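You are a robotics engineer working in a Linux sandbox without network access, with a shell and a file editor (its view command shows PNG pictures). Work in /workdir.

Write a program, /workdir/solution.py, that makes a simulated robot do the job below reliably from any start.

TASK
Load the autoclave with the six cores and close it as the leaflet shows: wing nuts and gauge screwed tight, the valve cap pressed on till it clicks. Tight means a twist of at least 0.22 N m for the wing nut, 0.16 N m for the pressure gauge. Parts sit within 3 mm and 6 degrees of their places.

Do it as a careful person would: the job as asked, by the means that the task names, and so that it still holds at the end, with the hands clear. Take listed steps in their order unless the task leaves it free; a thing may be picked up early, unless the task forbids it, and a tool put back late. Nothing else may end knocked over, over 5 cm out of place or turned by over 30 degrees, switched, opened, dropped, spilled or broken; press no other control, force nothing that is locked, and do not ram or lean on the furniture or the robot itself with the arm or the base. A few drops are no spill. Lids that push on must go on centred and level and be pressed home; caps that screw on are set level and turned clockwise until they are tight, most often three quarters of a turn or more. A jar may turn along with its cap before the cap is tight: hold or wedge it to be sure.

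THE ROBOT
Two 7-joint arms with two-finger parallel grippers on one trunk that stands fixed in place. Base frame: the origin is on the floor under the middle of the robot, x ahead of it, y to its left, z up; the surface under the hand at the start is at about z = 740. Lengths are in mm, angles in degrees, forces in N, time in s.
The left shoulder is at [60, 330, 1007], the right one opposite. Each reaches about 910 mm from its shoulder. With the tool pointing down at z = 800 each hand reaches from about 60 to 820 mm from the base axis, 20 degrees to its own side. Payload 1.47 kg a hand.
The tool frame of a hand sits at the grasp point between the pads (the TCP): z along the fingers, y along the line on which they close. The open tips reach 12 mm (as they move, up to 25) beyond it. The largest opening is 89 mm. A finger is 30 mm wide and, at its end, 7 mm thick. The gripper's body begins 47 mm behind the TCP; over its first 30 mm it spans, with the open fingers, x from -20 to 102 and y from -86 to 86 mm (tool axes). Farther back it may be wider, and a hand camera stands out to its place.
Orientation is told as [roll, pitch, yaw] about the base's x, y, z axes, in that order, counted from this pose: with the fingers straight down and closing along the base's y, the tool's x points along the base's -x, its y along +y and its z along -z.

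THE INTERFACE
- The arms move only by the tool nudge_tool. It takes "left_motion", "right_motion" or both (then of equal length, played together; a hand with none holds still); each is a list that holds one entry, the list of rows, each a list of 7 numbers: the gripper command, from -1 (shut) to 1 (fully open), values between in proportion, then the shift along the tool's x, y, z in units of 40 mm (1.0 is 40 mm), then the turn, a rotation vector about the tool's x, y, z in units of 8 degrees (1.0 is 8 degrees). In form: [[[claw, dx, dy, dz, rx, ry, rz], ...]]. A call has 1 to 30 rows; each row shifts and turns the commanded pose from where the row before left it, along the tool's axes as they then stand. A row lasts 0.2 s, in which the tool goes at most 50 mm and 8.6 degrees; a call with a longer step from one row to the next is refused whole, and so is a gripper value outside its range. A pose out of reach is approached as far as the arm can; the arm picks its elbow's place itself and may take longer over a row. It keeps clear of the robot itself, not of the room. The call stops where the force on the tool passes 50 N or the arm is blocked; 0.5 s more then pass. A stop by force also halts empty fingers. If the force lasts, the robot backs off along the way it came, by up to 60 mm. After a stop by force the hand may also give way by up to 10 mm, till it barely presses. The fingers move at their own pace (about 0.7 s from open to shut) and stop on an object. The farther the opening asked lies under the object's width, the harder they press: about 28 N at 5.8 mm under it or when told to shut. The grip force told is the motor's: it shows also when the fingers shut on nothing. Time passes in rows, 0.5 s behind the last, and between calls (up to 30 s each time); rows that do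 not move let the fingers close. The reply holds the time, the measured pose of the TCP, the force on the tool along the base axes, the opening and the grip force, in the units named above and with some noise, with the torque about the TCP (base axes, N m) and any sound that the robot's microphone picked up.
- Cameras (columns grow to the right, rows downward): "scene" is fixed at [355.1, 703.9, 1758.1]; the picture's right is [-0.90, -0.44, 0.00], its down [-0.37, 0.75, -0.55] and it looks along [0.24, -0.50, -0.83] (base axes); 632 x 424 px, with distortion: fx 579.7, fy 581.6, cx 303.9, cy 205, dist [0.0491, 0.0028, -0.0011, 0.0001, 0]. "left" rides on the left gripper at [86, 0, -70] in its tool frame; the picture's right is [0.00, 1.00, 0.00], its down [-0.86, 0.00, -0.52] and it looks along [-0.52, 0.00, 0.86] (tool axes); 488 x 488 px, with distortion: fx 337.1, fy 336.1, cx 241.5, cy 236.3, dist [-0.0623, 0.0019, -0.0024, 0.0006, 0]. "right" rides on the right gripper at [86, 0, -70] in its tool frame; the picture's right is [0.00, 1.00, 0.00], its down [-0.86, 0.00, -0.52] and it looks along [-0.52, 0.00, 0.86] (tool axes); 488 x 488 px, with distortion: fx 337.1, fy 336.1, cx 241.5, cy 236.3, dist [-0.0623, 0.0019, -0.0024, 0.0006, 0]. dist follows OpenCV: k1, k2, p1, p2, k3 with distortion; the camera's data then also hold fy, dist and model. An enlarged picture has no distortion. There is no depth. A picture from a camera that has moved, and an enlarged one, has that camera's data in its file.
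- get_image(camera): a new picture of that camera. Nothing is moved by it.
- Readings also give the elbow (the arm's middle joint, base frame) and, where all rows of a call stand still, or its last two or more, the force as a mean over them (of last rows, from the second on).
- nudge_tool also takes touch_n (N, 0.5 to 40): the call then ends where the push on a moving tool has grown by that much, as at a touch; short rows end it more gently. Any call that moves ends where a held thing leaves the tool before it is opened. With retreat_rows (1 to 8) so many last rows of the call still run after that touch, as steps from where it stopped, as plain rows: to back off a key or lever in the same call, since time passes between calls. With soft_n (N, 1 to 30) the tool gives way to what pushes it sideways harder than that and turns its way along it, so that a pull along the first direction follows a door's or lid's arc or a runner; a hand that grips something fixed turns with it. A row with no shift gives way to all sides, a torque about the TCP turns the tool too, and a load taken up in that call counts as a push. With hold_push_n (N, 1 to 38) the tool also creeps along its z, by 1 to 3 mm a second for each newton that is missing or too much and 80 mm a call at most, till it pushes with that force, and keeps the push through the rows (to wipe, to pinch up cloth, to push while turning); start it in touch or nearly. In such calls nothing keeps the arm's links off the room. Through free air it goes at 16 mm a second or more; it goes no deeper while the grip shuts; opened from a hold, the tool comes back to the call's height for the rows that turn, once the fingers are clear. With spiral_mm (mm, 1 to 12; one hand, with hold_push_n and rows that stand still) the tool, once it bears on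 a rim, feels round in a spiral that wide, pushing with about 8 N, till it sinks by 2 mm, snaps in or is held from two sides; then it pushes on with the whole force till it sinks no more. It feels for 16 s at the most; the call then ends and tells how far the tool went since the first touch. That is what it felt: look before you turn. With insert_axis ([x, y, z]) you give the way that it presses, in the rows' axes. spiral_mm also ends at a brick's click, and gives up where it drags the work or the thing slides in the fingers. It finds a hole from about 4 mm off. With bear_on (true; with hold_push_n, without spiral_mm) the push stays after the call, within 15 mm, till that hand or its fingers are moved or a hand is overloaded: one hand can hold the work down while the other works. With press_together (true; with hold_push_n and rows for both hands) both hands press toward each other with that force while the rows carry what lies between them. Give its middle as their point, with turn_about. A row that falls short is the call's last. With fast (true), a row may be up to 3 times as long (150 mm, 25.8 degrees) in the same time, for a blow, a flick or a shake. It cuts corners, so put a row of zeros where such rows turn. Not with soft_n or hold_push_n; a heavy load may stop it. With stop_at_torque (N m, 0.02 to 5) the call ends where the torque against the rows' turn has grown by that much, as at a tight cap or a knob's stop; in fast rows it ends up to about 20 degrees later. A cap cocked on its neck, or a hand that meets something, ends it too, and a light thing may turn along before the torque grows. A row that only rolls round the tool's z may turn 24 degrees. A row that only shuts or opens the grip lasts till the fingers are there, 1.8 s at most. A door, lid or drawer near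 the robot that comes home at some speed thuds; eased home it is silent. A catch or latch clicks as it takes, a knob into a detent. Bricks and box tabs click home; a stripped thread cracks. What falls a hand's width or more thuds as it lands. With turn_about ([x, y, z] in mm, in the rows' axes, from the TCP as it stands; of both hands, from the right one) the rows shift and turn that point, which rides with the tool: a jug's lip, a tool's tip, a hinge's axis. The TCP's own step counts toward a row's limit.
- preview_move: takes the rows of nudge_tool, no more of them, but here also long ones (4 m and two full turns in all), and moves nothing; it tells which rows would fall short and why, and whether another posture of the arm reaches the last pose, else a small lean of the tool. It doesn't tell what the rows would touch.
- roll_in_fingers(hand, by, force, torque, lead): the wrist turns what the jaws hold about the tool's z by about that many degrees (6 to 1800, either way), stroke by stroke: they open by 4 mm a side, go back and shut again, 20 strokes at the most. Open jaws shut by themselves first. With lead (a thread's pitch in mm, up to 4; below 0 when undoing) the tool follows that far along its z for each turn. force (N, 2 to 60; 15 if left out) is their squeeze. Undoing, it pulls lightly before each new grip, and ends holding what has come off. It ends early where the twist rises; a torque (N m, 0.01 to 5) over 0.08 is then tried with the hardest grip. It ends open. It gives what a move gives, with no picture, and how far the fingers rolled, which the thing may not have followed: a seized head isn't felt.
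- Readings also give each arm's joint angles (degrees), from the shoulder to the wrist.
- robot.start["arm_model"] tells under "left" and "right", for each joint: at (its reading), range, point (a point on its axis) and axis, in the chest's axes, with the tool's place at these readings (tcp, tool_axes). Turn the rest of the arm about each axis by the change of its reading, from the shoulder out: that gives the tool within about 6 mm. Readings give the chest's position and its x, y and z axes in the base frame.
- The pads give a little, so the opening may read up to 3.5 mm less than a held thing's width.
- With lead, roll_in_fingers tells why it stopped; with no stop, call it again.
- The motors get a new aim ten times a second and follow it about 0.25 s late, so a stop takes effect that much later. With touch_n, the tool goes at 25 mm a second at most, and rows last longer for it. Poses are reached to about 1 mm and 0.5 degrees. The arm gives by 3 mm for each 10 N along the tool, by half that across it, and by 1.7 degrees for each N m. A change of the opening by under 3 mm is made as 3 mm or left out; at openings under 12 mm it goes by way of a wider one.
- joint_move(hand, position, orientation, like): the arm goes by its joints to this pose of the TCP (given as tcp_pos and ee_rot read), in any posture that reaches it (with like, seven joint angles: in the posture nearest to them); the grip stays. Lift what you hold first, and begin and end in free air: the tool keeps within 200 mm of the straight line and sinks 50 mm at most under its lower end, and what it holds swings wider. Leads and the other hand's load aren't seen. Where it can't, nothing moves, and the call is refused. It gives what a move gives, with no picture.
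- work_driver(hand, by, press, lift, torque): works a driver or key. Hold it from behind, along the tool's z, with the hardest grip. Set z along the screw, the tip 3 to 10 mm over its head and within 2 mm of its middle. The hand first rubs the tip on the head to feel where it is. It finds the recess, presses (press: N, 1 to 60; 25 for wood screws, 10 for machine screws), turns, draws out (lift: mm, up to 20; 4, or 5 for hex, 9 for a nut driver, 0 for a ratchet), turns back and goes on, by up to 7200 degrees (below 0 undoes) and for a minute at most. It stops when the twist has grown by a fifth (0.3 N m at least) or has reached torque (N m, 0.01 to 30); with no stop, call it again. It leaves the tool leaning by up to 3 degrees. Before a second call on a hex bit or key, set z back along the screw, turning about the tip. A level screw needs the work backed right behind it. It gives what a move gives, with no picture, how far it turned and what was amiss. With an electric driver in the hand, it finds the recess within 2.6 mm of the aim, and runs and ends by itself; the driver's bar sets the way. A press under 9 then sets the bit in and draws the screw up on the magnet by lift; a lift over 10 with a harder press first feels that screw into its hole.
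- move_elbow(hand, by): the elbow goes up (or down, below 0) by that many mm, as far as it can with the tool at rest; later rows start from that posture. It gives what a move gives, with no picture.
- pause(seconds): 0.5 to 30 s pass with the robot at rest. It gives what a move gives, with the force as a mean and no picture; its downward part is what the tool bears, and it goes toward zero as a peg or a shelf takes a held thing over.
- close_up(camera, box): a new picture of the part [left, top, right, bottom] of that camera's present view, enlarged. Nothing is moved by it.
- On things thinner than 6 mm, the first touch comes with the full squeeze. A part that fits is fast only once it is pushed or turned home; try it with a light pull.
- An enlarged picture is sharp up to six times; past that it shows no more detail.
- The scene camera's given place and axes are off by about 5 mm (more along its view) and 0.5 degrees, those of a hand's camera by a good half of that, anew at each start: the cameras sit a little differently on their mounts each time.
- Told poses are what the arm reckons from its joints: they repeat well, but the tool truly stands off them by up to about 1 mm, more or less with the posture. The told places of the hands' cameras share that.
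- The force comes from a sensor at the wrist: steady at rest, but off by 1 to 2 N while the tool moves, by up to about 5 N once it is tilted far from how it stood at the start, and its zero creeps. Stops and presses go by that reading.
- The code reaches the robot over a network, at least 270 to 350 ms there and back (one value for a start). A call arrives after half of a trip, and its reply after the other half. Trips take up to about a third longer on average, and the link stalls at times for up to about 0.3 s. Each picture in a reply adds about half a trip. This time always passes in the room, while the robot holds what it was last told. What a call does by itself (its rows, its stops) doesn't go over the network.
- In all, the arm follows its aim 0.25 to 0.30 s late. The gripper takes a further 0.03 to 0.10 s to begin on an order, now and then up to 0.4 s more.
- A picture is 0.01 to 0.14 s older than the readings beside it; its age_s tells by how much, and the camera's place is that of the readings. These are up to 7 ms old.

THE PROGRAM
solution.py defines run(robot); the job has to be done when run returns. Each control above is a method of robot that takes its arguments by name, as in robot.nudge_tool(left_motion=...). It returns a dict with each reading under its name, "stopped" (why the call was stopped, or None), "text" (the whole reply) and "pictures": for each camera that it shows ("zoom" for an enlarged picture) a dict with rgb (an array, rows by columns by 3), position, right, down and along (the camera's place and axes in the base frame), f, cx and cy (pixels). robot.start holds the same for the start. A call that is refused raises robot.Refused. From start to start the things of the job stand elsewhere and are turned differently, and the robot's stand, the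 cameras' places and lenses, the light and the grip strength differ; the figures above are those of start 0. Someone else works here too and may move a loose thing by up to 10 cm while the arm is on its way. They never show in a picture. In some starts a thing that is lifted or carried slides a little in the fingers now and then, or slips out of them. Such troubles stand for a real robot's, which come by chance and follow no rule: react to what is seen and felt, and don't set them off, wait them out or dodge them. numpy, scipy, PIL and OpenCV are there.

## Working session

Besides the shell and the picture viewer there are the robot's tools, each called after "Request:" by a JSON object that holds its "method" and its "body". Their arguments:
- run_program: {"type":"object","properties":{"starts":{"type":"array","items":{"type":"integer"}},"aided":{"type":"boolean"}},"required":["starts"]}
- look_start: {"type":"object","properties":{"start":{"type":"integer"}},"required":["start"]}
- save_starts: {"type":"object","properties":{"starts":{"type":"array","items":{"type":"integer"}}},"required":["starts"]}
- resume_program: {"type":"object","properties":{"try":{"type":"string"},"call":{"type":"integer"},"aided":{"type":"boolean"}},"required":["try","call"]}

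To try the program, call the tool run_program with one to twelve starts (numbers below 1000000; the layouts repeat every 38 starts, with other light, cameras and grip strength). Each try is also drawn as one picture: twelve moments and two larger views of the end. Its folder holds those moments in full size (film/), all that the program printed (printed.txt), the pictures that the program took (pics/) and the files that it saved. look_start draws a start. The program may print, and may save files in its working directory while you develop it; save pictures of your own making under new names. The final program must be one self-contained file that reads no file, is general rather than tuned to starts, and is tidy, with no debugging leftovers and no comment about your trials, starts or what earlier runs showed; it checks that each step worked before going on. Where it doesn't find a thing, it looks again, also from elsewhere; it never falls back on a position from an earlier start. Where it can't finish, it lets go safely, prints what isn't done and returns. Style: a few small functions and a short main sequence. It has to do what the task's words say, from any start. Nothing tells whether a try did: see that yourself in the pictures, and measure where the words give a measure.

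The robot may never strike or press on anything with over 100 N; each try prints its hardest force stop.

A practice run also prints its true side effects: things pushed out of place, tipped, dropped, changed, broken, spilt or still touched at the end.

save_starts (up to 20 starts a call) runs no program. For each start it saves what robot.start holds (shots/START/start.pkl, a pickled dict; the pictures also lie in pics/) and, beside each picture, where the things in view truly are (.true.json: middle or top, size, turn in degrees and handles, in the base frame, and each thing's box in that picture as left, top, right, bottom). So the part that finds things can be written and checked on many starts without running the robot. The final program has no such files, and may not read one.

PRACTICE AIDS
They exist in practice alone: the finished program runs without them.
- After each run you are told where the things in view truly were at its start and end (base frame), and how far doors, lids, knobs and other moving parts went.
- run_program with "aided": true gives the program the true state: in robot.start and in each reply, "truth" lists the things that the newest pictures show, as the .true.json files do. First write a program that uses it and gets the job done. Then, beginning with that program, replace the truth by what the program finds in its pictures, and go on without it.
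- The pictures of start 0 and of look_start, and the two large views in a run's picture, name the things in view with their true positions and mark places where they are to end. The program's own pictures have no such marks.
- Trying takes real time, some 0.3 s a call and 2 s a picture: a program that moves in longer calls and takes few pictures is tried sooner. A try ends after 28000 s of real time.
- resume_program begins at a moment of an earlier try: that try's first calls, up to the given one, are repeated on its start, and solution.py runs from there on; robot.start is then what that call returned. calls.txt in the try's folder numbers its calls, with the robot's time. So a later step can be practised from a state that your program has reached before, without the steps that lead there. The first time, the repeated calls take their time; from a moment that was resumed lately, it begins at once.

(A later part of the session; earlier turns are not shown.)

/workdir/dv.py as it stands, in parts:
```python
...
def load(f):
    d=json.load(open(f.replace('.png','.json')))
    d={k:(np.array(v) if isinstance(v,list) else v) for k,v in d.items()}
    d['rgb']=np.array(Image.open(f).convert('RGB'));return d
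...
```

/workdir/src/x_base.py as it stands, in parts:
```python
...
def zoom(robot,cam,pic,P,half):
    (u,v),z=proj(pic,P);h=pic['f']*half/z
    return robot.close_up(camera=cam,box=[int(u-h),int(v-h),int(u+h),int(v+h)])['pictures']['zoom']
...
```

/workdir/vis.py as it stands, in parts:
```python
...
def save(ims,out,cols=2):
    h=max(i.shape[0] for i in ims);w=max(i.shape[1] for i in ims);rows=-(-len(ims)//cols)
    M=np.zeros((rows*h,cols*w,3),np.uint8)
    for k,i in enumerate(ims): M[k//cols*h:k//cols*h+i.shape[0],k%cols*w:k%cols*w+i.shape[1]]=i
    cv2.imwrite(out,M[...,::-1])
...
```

```bash
cd /workdir; cat src/c_view.py src/d_fit.py src/e_parts.py src/x_dev.py src/x1.py; cat dvo.py
```

```text
# ---------------------------------------------------------------- pictures

CAMERA = pose([86, 0, -70], np.array([[0, 1, 0], [-0.857, 0, -0.515], [-0.515, 0, 0.857]]).T)


class View:
    """An undistorted picture with its camera."""

    def __init__(self, picture, mount=np.eye(4)):
        u, _, v = np.linalg.svd(np.column_stack([picture["right"], picture["down"], picture["along"]]))
        self.told = pose(picture["position"], u @ v)
        self.camera = self.told @ mount
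        self.focal, self.centre = picture["f"], np.array([picture["cx"], picture["cy"]])
        self.rgb = cv2.GaussianBlur(picture["rgb"].astype(np.float32), (0, 0), 0.8)
        self.blockers = []

    def scale(self, point):
        """Pixels to the mm at this point."""
        return self.focal / max(20, (point - self.camera[:3, 3]) @ self.camera[:3, 2])

    def project(self, points):
        local = (np.asarray(points, float) - self.camera[:3, 3]) @ self.camera[:3, :3]
        return self.centre + self.focal * local[..., :2] / np.maximum(local[..., 2:], 1)

    def on_level(self, pixel, z):
        ray = self.camera[:3, :3] @ np.append((np.asarray(pixel) - self.centre) / self.focal, 1)
        return self.camera[:3, 3] + ray * (z - self.camera[2, 3]) / ray[2]


def snap(arm, point=None, radius=None):
    """A picture from the hand's camera, enlarged round a point if one is given."""
    box = [0, 0, 488, 488]
    if point is not None:
        x, y, depth = apply(inverse(arm.pose @ CAMERA @ arm.mount), point)
        half = np.clip(337 * radius / depth, 41, 243)
        u, v = np.clip([241.5 + 337 * x / depth, 236.3 + 337 * y / depth], half, 487 - half)
        box = [int(edge) for edge in (u - half, v - half, u + half, v + half)]
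    return View(arm.robot.close_up(camera=arm.name, box=box)["pictures"]["zoom"], arm.mount)


def viewpoint(arm, point, distance, wrist, lean):
    """The tool pose that centres the point in the camera, leaning away from the shoulder by so many degrees."""
    bearing = heading(point - arm.shoulder)
    axes = turn(polar(lean, bearing - 90)) @ pointing(bearing + wrist)
    return pose(point - axes @ apply(CAMERA, [0, 0, distance]), axes)


# ---------------------------------------------------------------- shapes, and fitting them to pictures

def circle(radius, z, at=(0, 0), count=48):
    return polar(radius, np.arange(count) * 360 / count, z) + [at[0], at[1], 0]


def lathe(*profile, at=(0, 0), count=48):
    return np.vstack([circle(radius, z, at, count) for radius, z in profile])


def block(xs, ys, zs):
    return np.array(list(product(xs, ys, zs)), float)


class Shape:
    """Convex solids, given by their corners, and closed lines that show on them."""

    def __init__(self, solids, rims=()):
        self.solids, self.rims = list(solids), list(rims)
        self.faces = [np.unique(ConvexHull(solid).equations.round(4), axis=0) for solid in self.solids]
        self.corners = np.vstack(self.solids)
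        self.middle = (self.corners.min(0) + self.corners.max(0)) / 2
        self.radius = np.linalg.norm(self.corners - self.middle, axis=1).max()

    def hides(self, eye, points, margin):
        hidden = np.zeros(len(points), bool)
        for faces in self.faces:
            near = faces[:, :3] @ eye + faces[:, 3] - margin
            far = points @ faces[:, :3].T + faces[:, 3] - margin
            cut = near / np.where(np.abs(near - far) < 1e-9, 1e-9, near - far)
            enters = np.where((near > 0) & (far <= 0), cut, 0).max(1)
            leaves = np.where((near <= 0) & (far > 0), cut, 1).min(1)
            hidden |= ~((near > 0) & (far > 0)).any(1) & (enters < leaves)
        return hidden

    def outline(self, view, frame):
        """Visible edge points in the shape's own axes, and the edges' normals in the picture."""
        loops = [solid[cv2.convexHull(view.project(apply(frame, solid)).astype(np.float32), returnPoints=False)[:, 0]]
                 for solid in self.solids] + self.rims
        points, normals = [], []
        for loop in loops:
            loop = np.vstack([loop, loop[:1]])
            steps = np.diff(view.project(apply(frame, loop)), axis=0)
            lengths = np.linalg.norm(steps, axis=1) + 1e-9
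            run = np.append(0, np.cumsum(lengths))
            marks = np.arange(2, run[-1], max(4, run[-1] / 250))
            index = np.searchsorted(run, marks) - 1
            points.append(loop[index] + np.diff(loop, axis=0)[index] * ((marks - run[index]) / lengths[index])[:, None])
            normals.append(steps[index, ::-1] * [1, -1] / lengths[index, None])
        points, normals = np.vstack(points), np.vstack(normals)
        placed = apply(frame, points)
        pixels = view.project(placed)
        shown = ((pixels > 3) & (pixels < np.array(view.rgb.shape[1::-1]) - 4)).all(1)
        for shape, where, margin in [(self, frame, -0.15)] + [(*blocker, 0.8) for blocker in view.blockers]:
            back = inverse(where)
            shown &= ~shape.hides(apply(back, view.camera[:3, 3]), apply(back, placed), margin)
        return points[shown], normals[shown]


def nearest_edges(image, pixels, normals, reach):
    """Offset along each normal of the best edge within reach, and whether there is one."""
    offsets = np.arange(-np.ceil(reach) - 1, np.ceil(reach) + 1.1, 0.5)
    grid = (pixels[:, None] + offsets[:, None] * normals[:, None]).astype(np.float32)
    profile = cv2.remap(image, grid[..., 0], grid[..., 1], cv2.INTER_LINEAR, borderMode=cv2.BORDER_REPLICATE)
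    slope = np.linalg.norm(np.atleast_3d(profile[:, 2:] - profile[:, :-2]), axis=2)
    before, here, after = slope[:, :-2], slope[:, 1:-1], slope[:, 2:]
    peaks = here * (here > before) * (here >= after) * (here > 2.5) * np.exp(-(offsets[2:-2] / reach) ** 2)
    best = np.arange(len(pixels)), peaks.argmax(1)
    bend = np.minimum(before[best] - 2 * here[best] + after[best], -1e-6)
    return offsets[2:-2][best[1]] + 0.25 * (before[best] - after[best]) / bend, peaks[best] > 0


def nudged(frame, change, centre=np.zeros(3)):
    """The frame shifted, and turned about one of its points, along the base axes."""
    point = apply(frame, centre)
    return pose(point + change[:3], turn(change[3:6])) @ pose(-point) @ frame


def fit(views, shape, frame, spread, reach=3.0, channel="rgb", arm=None):
    """Moves the shape onto the edges in the views; with an arm, that hand's camera mount is fitted too.

    Spread is how far the pose may be off (x, y, z and turns about them), reach how far edges are sought, in mm.
    Returns the pose and the share of the outline that lies on edges.
    """
    spread = np.array(list(spread) + [3, 3, 3, 0.3, 0.3, 0.3] * (arm is not None), float)
    change, share = np.zeros(len(spread)), 0.0

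    def place(values):
        if arm:
            arm.mount = pose(values[6:9], turn(values[9:]))
            for view in views:
                view.camera = view.told @ arm.mount
        return nudged(frame, values, shape.middle)

    for scope in np.geomspace(reach, 0.3, 9):
        where, found, total = place(change), [], 0
        for view in views:
            points, normals = shape.outline(view, where)
            total += len(points)
            if len(points):
                scale = view.scale(apply(where, shape.middle))
                pixels = view.project(apply(where, points))
                offset, seen = nearest_edges(getattr(view, channel), pixels, normals, max(2, scope * scale))
                goal = (pixels * normals).sum(1) + offset
                found.append((view, points[seen], normals[seen], goal[seen], max(0.7, 0.12 * scale, scope * scale / 3)))
        if total < 20:
            return frame, 0.0

        def misses(values):
            where = place(values)
            return np.concatenate([((view.project(apply(where, points)) * normals).sum(1) - goal) / width
                                   for view, points, normals, goal, width in found])

        miss = misses(change)
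        slopes = np.column_stack([(misses(change + step) - miss) / 0.01 for step in 0.01 * np.eye(len(change))])
        for _ in range(3):
            weighted = slopes.T * (0.25 / (1 + miss ** 2))
            step = np.linalg.solve(weighted @ slopes + np.diag(spread ** -2), -weighted @ miss - change / spread ** 2)
            change, miss = change + step, miss + slopes @ step
        share = np.sum(np.abs(miss) < 1.5) / total
    return place(change), share


# ---------------------------------------------------------------- the parts; each stands on z = 0 as it is to be fitted

STUDS = [polar(66, 45 + 90 * k) for k in range(4)]
RINGS = [polar(28.5, 120 * k) for k in range(3)]
VALVE = polar(36, 0)
WING = [(6.5, 2.2), (12, 2.8), (18.9, 12), (18.9, 18.8), (17.3, 21.5), (12, 21.9), (10.4, 20.3), (6.5, 12)]
DIAL = apply(pose([0, 0, 46], turn([90, 0, 0])), lathe((23.5, -10), (25, -8.5), (25, 8.5), (23.5, 10)))


def ring_lines(z):
    return [circle(radius, z, at) for at in RINGS for radius in (15.5, 17.3)]


POT = Shape([lathe((78, -12), (78, -0.5), (77.5, 0), count=96)]
            + [lathe((3.8, 0), (3.8, 31), (2.6, 33), at=at, count=16) for at in STUDS],
            [circle(77.75, -0.2, count=96), circle(48.2, 3, count=96)])
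CARRIER = Shape([lathe((46.5, 0), (46.5, 4), count=72), lathe((7, 4), (7, 32), count=24),
                 lathe((4, 32), (4, 76), (2.3, 78), count=16)], ring_lines(7))
SHELF = Shape([lathe((46.5, 0), (46.5, 3), count=72), lathe((7.5, 3), (7.5, 28), count=24)],
              ring_lines(6) + [circle(4.5, 28, count=24)])
CORE = Shape([lathe((14, 0), (14, 23.2), (13.2, 24))], [circle(13.7, 23.7)])
SEAL = Shape([], []) if False else None
LID = Shape([lathe((60.4, 0), (60.4, 6), count=96), lathe((11, 6), (11, 32), count=24),
             lathe((5, 32), (5, 39), (3.8, 41), count=16), lathe((7, 6), (7, 11), at=VALVE, count=16),
             lathe((3, 11), (3, 26), at=VALVE, count=12)] + [lathe((11.5, 0), (11.5, 6), at=at, count=24) for at in STUDS],
            [circle(4.8, 6, at, 24) for at in STUDS])
WASHER = Shape([lathe((10, 0), (10.5, 0.5), (10.5, 4.5), (10, 5))], [circle(4.6, 5, count=24)])
NUT = Shape([lathe((7.4, 0), (8, 0.6), (8, 11.4), (7.4, 12), count=32)]
            + [np.array([(side * x, y, z) for x, z in WING for y in (-2, 2)]) for side in (-1, 1)])
GAUGE = Shape([lathe((10, 0), (10.5, 0.5), (10.5, 12.5), (5, 15), count=32), lathe((4.5, 15), (4.5, 22), count=16), DIAL])
CAP = Shape([lathe((11, 0), (11, 14)), lathe((12, 14), (12, 23), (10, 25))])


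LOG=open('log.txt','w')
np.set_printoptions(precision=2,suppress=True,linewidth=200)
def log(*a): print(*a,file=LOG,flush=True)
def desc(T):
    return f"[{T[0,3]:.2f} {T[1,3]:.2f} {T[2,3]:.2f} | z {T[:3,2].round(3)} yaw {heading(T[:3,1])-90:.1f}]"
def show(a,t=''):
    log(t,a.name,desc(a.pose),'w',a.width,'F',a.force,'T',a.torque,'q',a.joints.round(),a.stopped,[l for l in a.text.split('\n') if not l.startswith(('left_','right_','chest','left joints','right joints'))])
def run(robot):
    a=Arm(robot,'right')
    C=pose([590,10,960],pointing(200));a.travel(C)
    def err(t):
        d=a.pose[:3,3]-C[:3,3];w=Rotation.from_matrix(a.pose[:3,:3]@C[:3,:3].T).as_rotvec(degrees=True)
        log(t,d,w,a.text.split('\n')[0])
    def go(d,t,step=40,rest=0,**k):
        nonlocal C
        N=pose(d)@C;a.pose=C;rows=a.rows([N],step,8)+[np.zeros(6)]*rest;C=N;a.play(rows,**k);err(t)
    err('travel')
    for i in range(2): a.read(robot.pause(seconds=.5));err('pause')
    for d in ([0,0,30],[0,0,-30],[20,0,0],[0,20,0]):
        go(d,f'fast {d}')
        for i in range(2): a.read(robot.pause(seconds=.5));err('  pause')
    for d in ([0,0,30],[0,0,-30],[-20,0,0],[0,-20,0]):
        go(d,f'slow {d}',5)
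        a.read(robot.pause(seconds=.5));err('  pause')
    for d in ([.5,0,0],)*4+([0,.5,0],)*4+([-1,0,0],)*3+([0,-1,0],)*3+([0,0,-1],)*6+([2,0,0],[-2,0,0],[0,2,0],[0,-2,0]):
        go(d,f'step {d}',rest=2)
    for d in ([0,0,-5],)*4+([0,0,5],)*3:
        go(d,f'touch {d}',2,touch_n=5)
from core import *
import glob,pickle,json
from dv import load
from vis import save
np.set_printoptions(precision=2,suppress=True,linewidth=180)
def V(run,i,mount=np.eye(4)):
    f=glob.glob(f'runs/{run:03d}_*/pics/{i:03d}_*.png')[0];v=View(load(f),mount);v.raw=load(f)['rgb'];return v
def draw(v,*sf,k=1):
    im=cv2.resize(getattr(v,'raw',v.rgb).astype(np.uint8),None,fx=k,fy=k,interpolation=cv2.INTER_CUBIC)
    for s,f in sf:
        for u in v.project(apply(f,s.outline(v,f)[0])):
            cv2.circle(im,tuple(np.round(((u+.5)*k-.5)*16).astype(int).tolist()),9,(0,255,0),-1,cv2.LINE_AA,4)
    return im
def desc(T): return f"[{T[0,3]:.2f} {T[1,3]:.2f} {T[2,3]:.2f} yaw {heading(T[:3,0]):.2f} slant {slant(T):.2f}]"
def vec(T): return np.r_[T[:3,3],Rotation.from_matrix(T[:3,:3]).as_rotvec(degrees=True)]
class Fake: mount=np.eye(4)
```

```bash
cd /workdir; cat m2.py m4.py dv.py vis.py mont.py; ls runs/004_start0/pics runs/002_start0/pics; ls shots/0 shots/0/pics; python3 -c "
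import json;d=json.load(open('shots/0/pics/000_scene.true.json'));print(json.dumps(d)[:3000])"
```

```text
from vis import *
import pickle
def ortho(v,z,x0=250,x1=950,y0=-600,y1=650,k=1.0):
    X,Y=np.meshgrid(np.arange(x0,x1,k),np.arange(y0,y1,k),indexing='ij')
    u=v.project(np.stack([X,Y,np.full_like(X,z)],-1)).astype(np.float32)
    return cv2.remap(v.rgb,u[...,0],u[...,1],cv2.INTER_LINEAR)
def ringscore(im,r):
    g=cv2.GaussianBlur(im.astype(np.float32),(0,0),1.5)
    gx=cv2.Sobel(g,-1,1,0)/8;gy=cv2.Sobel(g,-1,0,1)/8
    a=(gx*gx-gy*gy).sum(2);b=(2*gx*gy).sum(2);m=np.hypot(a,b)+4
    n=int(r+4);yy,xx=np.mgrid[-n:n+1,-n:n+1];t=np.arctan2(yy,xx);w=np.exp(-(np.hypot(xx,yy)-r)**2/2);w/=w.sum()
    return cv2.filter2D(a/m,-1,w*np.cos(2*t))+cv2.filter2D(b/m,-1,w*np.sin(2*t))
if __name__=='__main__':
  ims=[]
  for s in range(20):
    st=pickle.load(open(f'shots/{s}/start.pkl','rb'));out=[]
    for c in ('left','right','scene'):
        v=View(st['pictures'][c]);o=ortho(v,841)
        sc=ringscore(o,78)+ringscore(o,49);i,j=np.unravel_index(sc.argmax(),sc.shape);out.append((int(250+i),int(j-600),round(float(sc.max()),2)))
    b=max(out,key=lambda t:t[2]);print(s,out,'dL',round(np.hypot(b[0]-60,b[1]-330)),'dR',round(np.hypot(b[0]-60,b[1]+330)))
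    ims.append(cv2.resize(st['pictures']['right']['rgb'],(244,244),interpolation=cv2.INTER_AREA))
  save(ims,'v/a.png',5)
from dvo import *
M=pickle.load(open('v/M0.pkl','rb'))
def und(run,i,mount):
    f=glob.glob(f'runs/{run:03d}_*/pics/{i:03d}_*.png')[0];p=load(f)
    K=np.array([[p['f'],0,p['cx']],[0,p['fy'],p['cy']],[0,0,1]]);K2=np.array([[2*p['f'],0,487.5],[0,2*p['f'],0],[0,0,1]])
    m=cv2.initUndistortRectifyMap(K,np.array(p['dist'],float),None,K2,(976,488),cv2.CV_32FC1)
    p=dict(p,rgb=cv2.remap(p['rgb'],*m,cv2.INTER_CUBIC),f=2*p['f'],cx=487.5,cy=0);v=View(p,mount);v.raw=(255*(p['rgb']/255)**.6).astype(np.uint8);return v
def fingers(w):
    t=tip_reach(w);S=[]
    for s in (1,-1):
        S+=[block((-15,15),(s*w/2,s*(w/2+7)),(t-41,t)),block((-8.5,8.5),(s*w/2,s*(w/2+13.5)),(t-41,t-9.5))]
    return Shape(S)
print(sorted(glob.glob('runs/009*/pics/*left.png')))
ids=[int(f.split('/')[-1][:3]) for f in sorted(glob.glob('runs/009*/pics/*left.png'))][1:]
ims=[]
for i,w in zip(ids,(88.8,46,31.9,16,0)):
    v=und(9,i,M['left']);T=v.told@inverse(CAMERA)
    if w in(88.8,31.9): ims.append(draw(v,(fingers(w),T)))
save(ims,'v/a.png',1)
import json,numpy as np,cv2
from PIL import Image
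np.set_printoptions(precision=2,suppress=True,linewidth=160)
def load(f):
    d=json.load(open(f.replace('.png','.json')))
    d={k:(np.array(v) if isinstance(v,list) else v) for k,v in d.items()}
    d['rgb']=np.array(Image.open(f).convert('RGB'));return d
def ray(p,u,v):
    d=p['along']+p['right']*(u-p['cx'])/p['f']+p['down']*(v-p['cy'])/p.get('fy',p['f']);return d/np.linalg.norm(d)
def tri(*obs):
    A=0;b=0
    for p,u,v in obs:
        d=ray(p,u,v);M=np.eye(3)-np.outer(d,d);A=A+M;b=b+M@p['position']
    X=np.linalg.solve(A,b);return X,[round(float(np.linalg.norm(np.cross(X-p['position'],ray(p,u,v)))),2) for p,u,v in obs]
def onz(p,u,v,z):
    d=ray(p,u,v);return p['position']+d*(z-p['position'][2])/d[2]
import numpy as np,cv2
from scipy.spatial.transform import Rotation as Rot
from scipy.optimize import least_squares
from dv import load
class View:
    def __init__(s,pic):
        s.rgb=pic['rgb'];s.c0=np.array(pic['position'],float)
        u,_,v=np.linalg.svd(np.column_stack([pic['right'],pic['down'],pic['along']]));s.R0=u@v
        s.f=np.array([pic['f'],pic.get('fy',pic['f'])]);s.pp=np.array([pic['cx'],pic['cy']]);s.dist=pic.get('dist')
        s.mount(np.zeros(6));s.im=cv2.GaussianBlur(s.rgb.astype(np.float32),(0,0),0.7)
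    def mount(s,m):
        s.c=s.c0+s.R0@m[:3];s.R=s.R0@Rot.from_rotvec(m[3:6],degrees=True).as_matrix();return s
    def project(s,P):
        d=(np.asarray(P,float)-s.c)@s.R;q=d[...,:2]/d[...,2:]
        if s.dist is not None:
            k1,k2,p1,p2,_=s.dist;x,y=q[...,0],q[...,1];r=x*x+y*y;k=1+k1*r+k2*r*r
            q=np.stack([x*k+2*p1*x*y+p2*(r+2*x*x),y*k+p1*(r+2*y*y)+2*p2*x*y],-1)
        return q*s.f+s.pp
    def ray(s,u,v):
        d=s.R@np.array([*((np.array([u,v])-s.pp)/s.f),1]);return d/np.linalg.norm(d)
def circle(c,r,n=90,a0=0,a1=360):
    a=np.radians(np.linspace(a0,a1,n,endpoint=False));return np.c_[c[0]+r*np.cos(a),c[1]+r*np.sin(a),np.full(n,c[2])]
def draw(v,curves,k=2):
    im=cv2.resize(v.rgb,None,fx=k,fy=k,interpolation=cv2.INTER_CUBIC)
    for P in curves:
        for u in v.project(P):
            if np.abs(u).max()<5000: cv2.circle(im,tuple(np.round(((u+.5)*k-.5)*16).astype(int).tolist()),10,(0,255,0),-1,cv2.LINE_AA,4)
    return im
def save(ims,out,cols=2):
    h=max(i.shape[0] for i in ims);w=max(i.shape[1] for i in ims);rows=-(-len(ims)//cols)
    M=np.zeros((rows*h,cols*w,3),np.uint8)
    for k,i in enumerate(ims): M[k//cols*h:k//cols*h+i.shape[0],k%cols*w:k%cols*w+i.shape[1]]=i
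    cv2.imwrite(out,M[...,::-1])
def edges(v,P,Q,r):
    u=v.project(P);t=v.project(Q)-u;n=np.c_[-t[:,1],t[:,0]]/np.linalg.norm(t,axis=1)[:,None]
    o=np.arange(-r-1,r+1.01,.5);g=(u[:,None]+o[None,:,None]*n[:,None]).astype(np.float32)
    pr=cv2.remap(v.im,g[...,0],g[...,1],cv2.INTER_LINEAR,borderMode=cv2.BORDER_REPLICATE)
    m=np.linalg.norm(pr[:,2:]-pr[:,:-2],axis=2);i=1+m[:,1:-1].argmax(1);k=np.arange(len(u))
    a,b,c=m[k,i-1],m[k,i],m[k,i+1];ok=(b>a)&(b>=c)&(b>4)&(u>3).all(1)&(u[:,0]<v.rgb.shape[1]-4)&(u[:,1]<v.rgb.shape[0]-4)
    off=o[i+1]+.25*(a-c)/np.minimum(a-2*b+c,-1e-6)
    return u+off[:,None]*n,n,ok
def fit(views,model,x,ranges=(8,5,3,2),prior=None,mount=lambda x,i:np.zeros(6)):
    x=np.array(x,float)
    for r in ranges:
        E=[edges(v.mount(mount(x,i)),*model(x,v),r) for i,v in enumerate(views)]
        def res(x):
            o=[(((v.mount(mount(x,i)).project(model(x,v)[0])-e[0])*e[1]).sum(1))[e[2]] for i,(v,e) in enumerate(zip(views,E))]
            return np.concatenate(o+([prior(x)] if prior else []))
        s=least_squares(res,x,loss='cauchy',f_scale=max(.3,r/6),max_nfev=15);x=s.x
    for i,v in enumerate(views): v.mount(mount(x,i))
    return x,np.median(np.abs(s.fun))
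def ring(c,r,n=90,a0=0,a1=360): return circle(c,r,n,a0,a1),circle(c,r,n,a0+.5,a1+.5)
def line(a,b,n=20):
    a=np.array(a,float);b=np.array(b,float);t=np.linspace(0,1,n)[:,None];return a+(b-a)*t,a+(b-a)*(t+.01)
def sides(v,c,r,z0,z1,n=10):
    d=v.c[:2]-np.array(c[:2]);a=np.arctan2(d[1],d[0]);b=np.arccos(min(1,r/np.linalg.norm(d)))
    return cat(*[line([c[0]+r*np.cos(t),c[1]+r*np.sin(t),z0],[c[0]+r*np.cos(t),c[1]+r*np.sin(t),z1],n) for t in(a-b,a+b)])
def cat(*L): return np.vstack([l[0] for l in L]),np.vstack([l[1] for l in L])
import sys
from PIL import Image
def mont(files,out,cols=2,scale=1.0):
    ims=[Image.open(f).convert('RGB') for f in files]
    ims=[i.resize((int(i.width*scale),int(i.height*scale)),Image.LANCZOS) for i in ims]
    w=max(i.width for i in ims);h=max(i.height for i in ims)
    rows=(len(ims)+cols-1)//cols
    M=Image.new('RGB',(w*cols,h*rows))
    for k,i in enumerate(ims): M.paste(i,((k%cols)*w,(k//cols)*h))
    M.save(out)
if __name__=='__main__':
    mont(sys.argv[4:],sys.argv[1],int(sys.argv[2]),float(sys.argv[3]))
runs/002_start0/pics:
000_left.json
000_left.png
000_right.json
000_right.png
000_scene.json
000_scene.png
001_zoom.json
001_zoom.png
002_zoom.json
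002_zoom.png
003_zoom.json
003_zoom.png
004_zoom.json
004_zoom.png
005_zoom.json
005_zoom.png
006_zoom.json
006_zoom.png
007_zoom.json
007_zoom.png
008_zoom.json
008_zoom.png

runs/004_start0/pics:
000_left.json
000_left.png
000_right.json
000_right.png
000_scene.json
000_scene.png
002_left.json
002_left.png
003_zoom.json
003_zoom.png
004_zoom.json
004_zoom.png
005_zoom.json
005_zoom.png
007_zoom.json
007_zoom.png
009_left.json
009_left.png
shots/0:
pics
start.pkl

shots/0/pics:
000_left.json
000_left.png
000_left.true.json
000_right.json
000_right.png
000_right.true.json
000_scene.json
000_scene.png
000_scene.true.json
{"time_s": 0.0, "things": [{"name": "lower carrier", "centre": [702.0, 234.0, 779.0], "size": [93.0, 93.0, 78.0], "yaw": 91.0, "tilt": 0, "foot_top_z": [740.0, 818.0], "box": [232, 226, 278, 268]}, {"name": "core shelf", "centre": [563.0, 230.0, 754.0], "size": [93.0, 93.0, 28.0], "yaw": -80.0, "tilt": 0, "foot_top_z": [740.0, 768.0], "box": [295, 252, 342, 295]}, {"name": "concrete core", "centre": [428.0, 194.0, 752.0], "size": [28.0, 28.0, 24.0], "yaw": -5.0, "tilt": 0, "foot_top_z": [740.0, 764.0], "box": [381, 274, 398, 293]}, {"name": "concrete core", "centre": [394.0, 127.0, 752.0], "size": [28.0, 28.0, 24.0], "yaw": 60.0, "tilt": 0, "foot_top_z": [740.0, 764.0], "box": [411, 253, 426, 272]}, {"name": "concrete core", "centre": [764.0, 63.0, 752.0], "size": [28.0, 28.0, 24.0], "yaw": -125.0, "tilt": 0, "foot_top_z": [740.0, 764.0], "box": [261, 164, 275, 181]}, {"name": "concrete core", "centre": [496.0, 324.0, 752.0], "size": [28.0, 28.0, 24.0], "yaw": 135.0, "tilt": 0, "foot_top_z": [740.0, 764.0], "box": [321, 317, 336, 336]}, {"name": "concrete core", "centre": [356.0, 270.0, 752.0], "size": [28.0, 28.0, 24.0], "yaw": 90.0, "tilt": 0, "foot_top_z":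 [740.0, 764.0], "box": [402, 324, 420, 343]}, {"name": "concrete core", "centre": [487.0, 398.0, 752.0], "size": [28.0, 28.0, 24.0], "yaw": -171.0, "tilt": 0, "foot_top_z": [740.0, 764.0], "box": [308, 355, 324, 374]}, {"name": "red seal", "centre": [672.0, 415.0, 744.0], "size": [118.0, 118.0, 8.0], "yaw": -92.0, "tilt": 0, "foot_top_z": [740.0, 748.0], "box": [189, 299, 254, 362]}, {"name": "autoclave lid", "centre": [734.0, -139.0, 760.0], "size": [121.0, 121.0, 41.0], "yaw": 88.0, "tilt": 0, "foot_top_z": [740.0, 781.0], "box": [288, 93, 351, 142]}, {"name": "thick washer", "centre": [435.0, -113.0, 757.0], "size": [21.0, 21.0, 5.0], "yaw": -98.0, "tilt": 0, "foot_top_z": [755.0, 760.0], "box": [434, 161, 444, 171]}, {"name": "thick washer", "centre": [428.0, -163.0, 757.0], "size": [21.0, 21.0, 5.0], "yaw": -98.0, "tilt": 0, "foot_top_z": [755.0, 760.0], "box": [445, 147, 455, 156]}, {"name": "thick washer", "centre": [421.0, -212.0, 757.0], "size": [21.0, 21.0, 5.0], "yaw": -98.0, "tilt": 0, "foot_top_z": [755.0, 760.0], "box": [455, 133, 465, 141]}, {"name": "thick washer", "centre": [413.0, -262.0, 757.0], "size": [21.0, 21.0, 5.0], "yaw": -98.0, "tilt": 0, "foot_top_z": [755.0, 760.0]}, {"name": "wing nut", "centre": [382.0, 57.0, 748.0], "size": [38.0, 16.0, 22.0], "yaw": 174.0, "tilt": 90, "foot_top_z": [740.0, 756.0], "box": [426, 232, 444, 247]}, {"name": "wing nut", "centre": [426.0, -48.0, 748.0], "size": [38.0, 16.0, 22.0], "yaw": 67.0, "tilt": 90, "foot_top_z": [740.0, 756.0], "box": [423, 184, 439, 198]}]}
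```

View /workdir/start0/pics/000_scene.png

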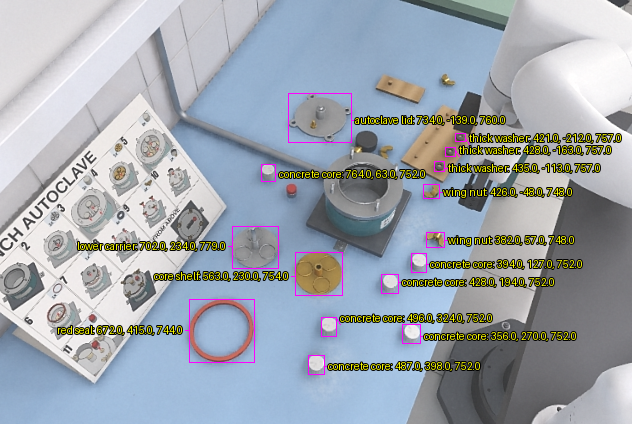

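```bash
cd /workdir; python3 -c "
from PIL import Image
import glob
for f in sorted(glob.glob('runs/004_start0/pics/*zoom.png')+glob.glob('runs/002_start0/pics/*zoom.png')): print(f,Image.open(f).size)"; python3 mont.py v/a.png 2 0.65 runs/004_start0/pics/00[3457]_zoom.png
```

```text
runs/002_start0/pics/001_zoom.png (632, 421)
runs/002_start0/pics/002_zoom.png (632, 421)
runs/002_start0/pics/003_zoom.png (632, 421)
runs/002_start0/pics/004_zoom.png (632, 421)
runs/002_start0/pics/005_zoom.png (632, 421)
runs/002_start0/pics/006_zoom.png (632, 421)
runs/002_start0/pics/007_zoom.png (632, 421)
runs/002_start0/pics/008_zoom.png (632, 421)
runs/004_start0/pics/003_zoom.png (488, 488)
runs/004_start0/pics/004_zoom.png (488, 488)
runs/004_start0/pics/005_zoom.png (488, 488)
runs/004_start0/pics/007_zoom.png (488, 488)
```

View /workdir/v/a.png

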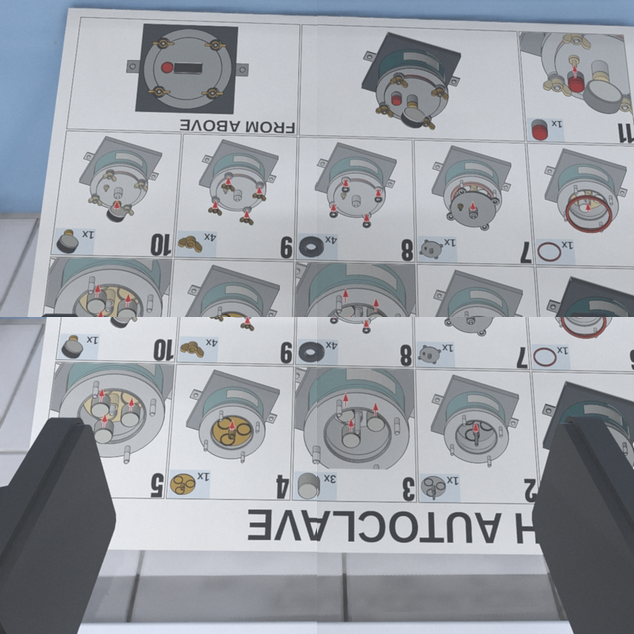

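```bash
cd /workdir; python3 -c "
from PIL import Image
a=Image.open('runs/004_start0/pics/005_zoom.png');b=Image.open('runs/004_start0/pics/007_zoom.png')
M=Image.new('RGB',(976,488));M.paste(a,(0,0));M.paste(b,(488,0))
M=M.rotate(180)
c=M.crop((140,190,900,430))
l=c.crop((0,0,380,240)).resize((988,624),Image.LANCZOS);r=c.crop((380,0,760,240)).resize((988,624),Image.LANCZOS)
N=Image.new('RGB',(988,1100));N.paste(l.crop((0,40,988,590)),(0,0));N.paste(r.crop((0,40,988,590)),(0,550));N.save('v/a.png')"
```

```text
(no output)
```

View /workdir/v/a.png

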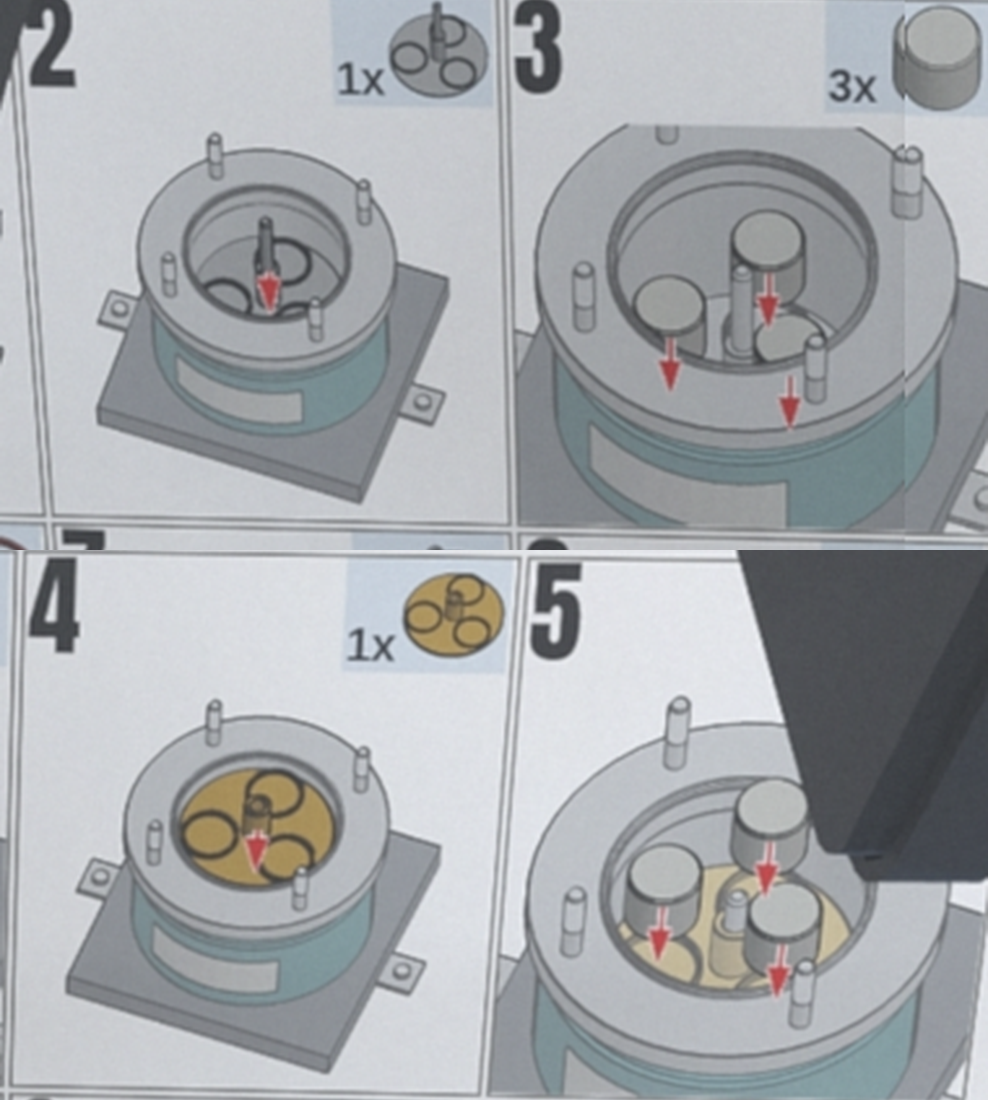

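```bash
cd /workdir
cat > truth.py <<'E'
import json,glob,numpy as np
def truth(s):
    T={}
    for c in ('scene','left','right'):
        for t in json.load(open(f'shots/{s}/pics/000_{c}.true.json'))['things']:
            T[(t['name'],tuple(t['centre']))]=t
    return list(T.values())
if __name__=='__main__':
    import sys
    for t in truth(int(sys.argv[1])): print(t['name'],t['centre'],t['size'],t['yaw'],t['tilt'],t['foot_top_z'])
E
python3 truth.py 0; python3 - <<'E'
import pickle,numpy as np
for s in range(20):
    st=pickle.load(open(f'/workdir/shots/{s}/start.pkl','rb'))
    print(s,st['chest position'],np.round(st['arm_model']['left']['point'][0]),st['left_tcp_pos'],st['right_tcp_pos'],st['left_ee_rot'])
print([k for k in st.keys()])
E
cat m6.py | head -40
```

```text
lower carrier [702.0, 234.0, 779.0] [93.0, 93.0, 78.0] 91.0 0 [740.0, 818.0]
core shelf [563.0, 230.0, 754.0] [93.0, 93.0, 28.0] -80.0 0 [740.0, 768.0]
concrete core [428.0, 194.0, 752.0] [28.0, 28.0, 24.0] -5.0 0 [740.0, 764.0]
concrete core [394.0, 127.0, 752.0] [28.0, 28.0, 24.0] 60.0 0 [740.0, 764.0]
concrete core [764.0, 63.0, 752.0] [28.0, 28.0, 24.0] -125.0 0 [740.0, 764.0]
concrete core [496.0, 324.0, 752.0] [28.0, 28.0, 24.0] 135.0 0 [740.0, 764.0]
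concrete core [356.0, 270.0, 752.0] [28.0, 28.0, 24.0] 90.0 0 [740.0, 764.0]
concrete core [487.0, 398.0, 752.0] [28.0, 28.0, 24.0] -171.0 0 [740.0, 764.0]
red seal [672.0, 415.0, 744.0] [118.0, 118.0, 8.0] -92.0 0 [740.0, 748.0]
autoclave lid [734.0, -139.0, 760.0] [121.0, 121.0, 41.0] 88.0 0 [740.0, 781.0]
thick washer [435.0, -113.0, 757.0] [21.0, 21.0, 5.0] -98.0 0 [755.0, 760.0]
thick washer [428.0, -163.0, 757.0] [21.0, 21.0, 5.0] -98.0 0 [755.0, 760.0]
thick washer [421.0, -212.0, 757.0] [21.0, 21.0, 5.0] -98.0 0 [755.0, 760.0]
thick washer [413.0, -262.0, 757.0] [21.0, 21.0, 5.0] -98.0 0 [755.0, 760.0]
wing nut [382.0, 57.0, 748.0] [38.0, 16.0, 22.0] 174.0 90 [740.0, 756.0]
wing nut [426.0, -48.0, 748.0] [38.0, 16.0, 22.0] 67.0 90 [740.0, 756.0]
0 [-0.1, -0.1, 1007.1] [ 60. 330.   0.] [348.4, 178.7, 1131.4] [362.5, -149.1, 1132.0] [0.0, 0.1, 0.0]
1 [-0.1, -0.2, 1007.1] [ 60. 330.   0.] [369.0, 132.1, 1117.2] [482.1, -327.7, 1048.6] [0.1, 0.0, 0.0]
2 [-0.3, 0.2, 1007.2] [ 60. 330.   0.] [362.6, 148.1, 1115.4] [352.3, -171.0, 1119.8] [0.0, 0.0, 0.0]
3 [-0.1, -0.2, 1007.1] [ 60. 330.   0.] [362.9, 146.3, 1124.6] [371.9, -122.8, 1077.7] [0.0, 0.0, -0.2]
4 [-0.1, 0.1, 1007.0] [ 60. 330.   0.] [406.5, 221.5, 1080.4] [362.1, -148.9, 1138.8] [0.0, 0.1, 0.1]
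5 [0.1, 0.1, 1006.9] [ 60. 330.   0.] [365.6, 140.0, 1103.5] [393.6, -243.9, 1109.5] [0.0, 0.0, 0.0]
6 [0.0, 0.0, 1006.9] [ 60. 330.   0.] [362.1, 148.0, 1100.0] [440.0, -143.0, 1053.0] [0.0, 0.1, -0.1]
7 [0.1, -0.0, 1007.0] [ 60. 330.   0.] [366.3, 138.7, 1091.8] [439.5, -252.0, 1070.4] [0.1, 0.0, -0.1]
8 [0.1, 0.1, 1007.0] [ 60. 330.   0.] [430.0, 171.0, 1067.7] [368.2, -133.0, 1082.6] [0.0, 0.0, 0.0]
9 [0.0, -0.0, 1007.2] [ 60. 330.   0.] [413.6, 207.9, 1092.5] [349.0, -177.4, 1118.7] [0.0, 0.0, 0.0]
10 [-0.1, 0.0, 1007.0] [ 60. 330.   0.] [441.2, 139.7, 1045.1] [341.8, -192.8, 1107.8] [0.0, 0.0, 0.0]
11 [0.1, 0.1, 1007.0] [ 60. 330.   0.] [380.8, 89.3, 1132.2] [414.7, -205.8, 1088.1] [0.0, 0.0, -0.1]
12 [0.1, 0.0, 1007.2] [ 60. 330.   0.] [430.9, 166.6, 1073.9] [403.1, -228.4, 1059.3] [-0.1, 0.2, 0.1]
13 [-0.0, -0.1, 1007.1] [ 60. 330.   0.] [369.7, 129.5, 1130.1] [391.0, -247.3, 1064.7] [0.0, 0.0, 0.0]
14 [0.2, 0.1, 1007.0] [ 60. 330.   0.] [373.3, 115.9, 1076.9] [440.6, -240.8, 1061.2] [0.0, 0.1, 0.0]
15 [0.0, 0.1, 1007.0] [ 60. 330.   0.] [398.1, 236.1, 1079.5] [440.0, -141.8, 1043.8] [0.0, -0.2, 0.0]
16 [-0.0, -0.0, 1007.1] [ 60. 330.   0.] [351.3, 174.3, 1139.6] [377.6, -103.4, 1101.6] [0.0, 0.0, 0.0]
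17 [-0.1, -0.0, 1006.8] [ 60. 330.   0.] [375.4, 112.2, 1131.1] [361.7, -149.9, 1098.8] [0.0, 0.0, 0.0]
18 [0.1, -0.1, 1007.0] [ 60. 330.   0.] [410.6, 393.8, 1065.5] [502.9, -74.1, 1122.1] [-0.1, -0.1, 0.0]
19 [-0.0, 0.1, 1007.1] [ 60. 330.   0.] [365.6, 139.8, 1143.1] [352.4, -170.3, 1104.8] [0.0, 0.0, -0.1]
['stopped', 'text', 'clock', 'left_tcp_pos', 'left_ee_rot', 'left_force', 'left_torque', 'left_gripper_width', 'left_finger_force', 'left_joint angles', 'left_elbow', 'right_tcp_pos', 'right_ee_rot', 'right_force', 'right_torque', 'right_gripper_width', 'right_finger_force', 'right_joint angles', 'right_elbow', 'chest position', 'chest axes', 'pictures', 'arm_model']
from dvo import *
M=pickle.load(open('v/M0.pkl','rb'));mr,ml=M['right'],M['left']
F=[3,3,2,1,1,5];G=[3,3,3,10,10,10];ims=[]
def go(name,W,S,T,sp,reach=3):
    T,sh=fit(W,S,T,sp,reach);print(name,desc(T),round(sh,2),T[:3,2]);ims.extend(draw(v,(S,T)) for v in W[:2]);return T
def lying(at,az): return pose(at,turn([0,0,az])@turn([0,90,0])@turn([0,0,90]))
go('nut',[V(7,31,mr),V(7,34,mr)],NUT,lying([566.8,-107.6,748],180),G)
go('gauge',[V(6,36,mr),V(7,35,mr)],GAUGE,lying([615.3,-67.5,751],258),G)
go('lid',[V(6,29,mr),V(7,42,mr),V(6,32,mr)],LID,pose([734,-139,740])@spin(88.5),F)
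go('cap',[V(7,12,ml),V(6,10,ml)],CAP,pose([695,85,740]),F)
go('washer',[V(7,24,mr),V(7,27,mr)],WASHER,pose([435,-113,755]),F)
go('carrier',[V(6,17,ml),V(7,15,ml)],CARRIER,pose([701.5,233,740])@spin(1),F)
save(ims,'v/a.png',3)
```

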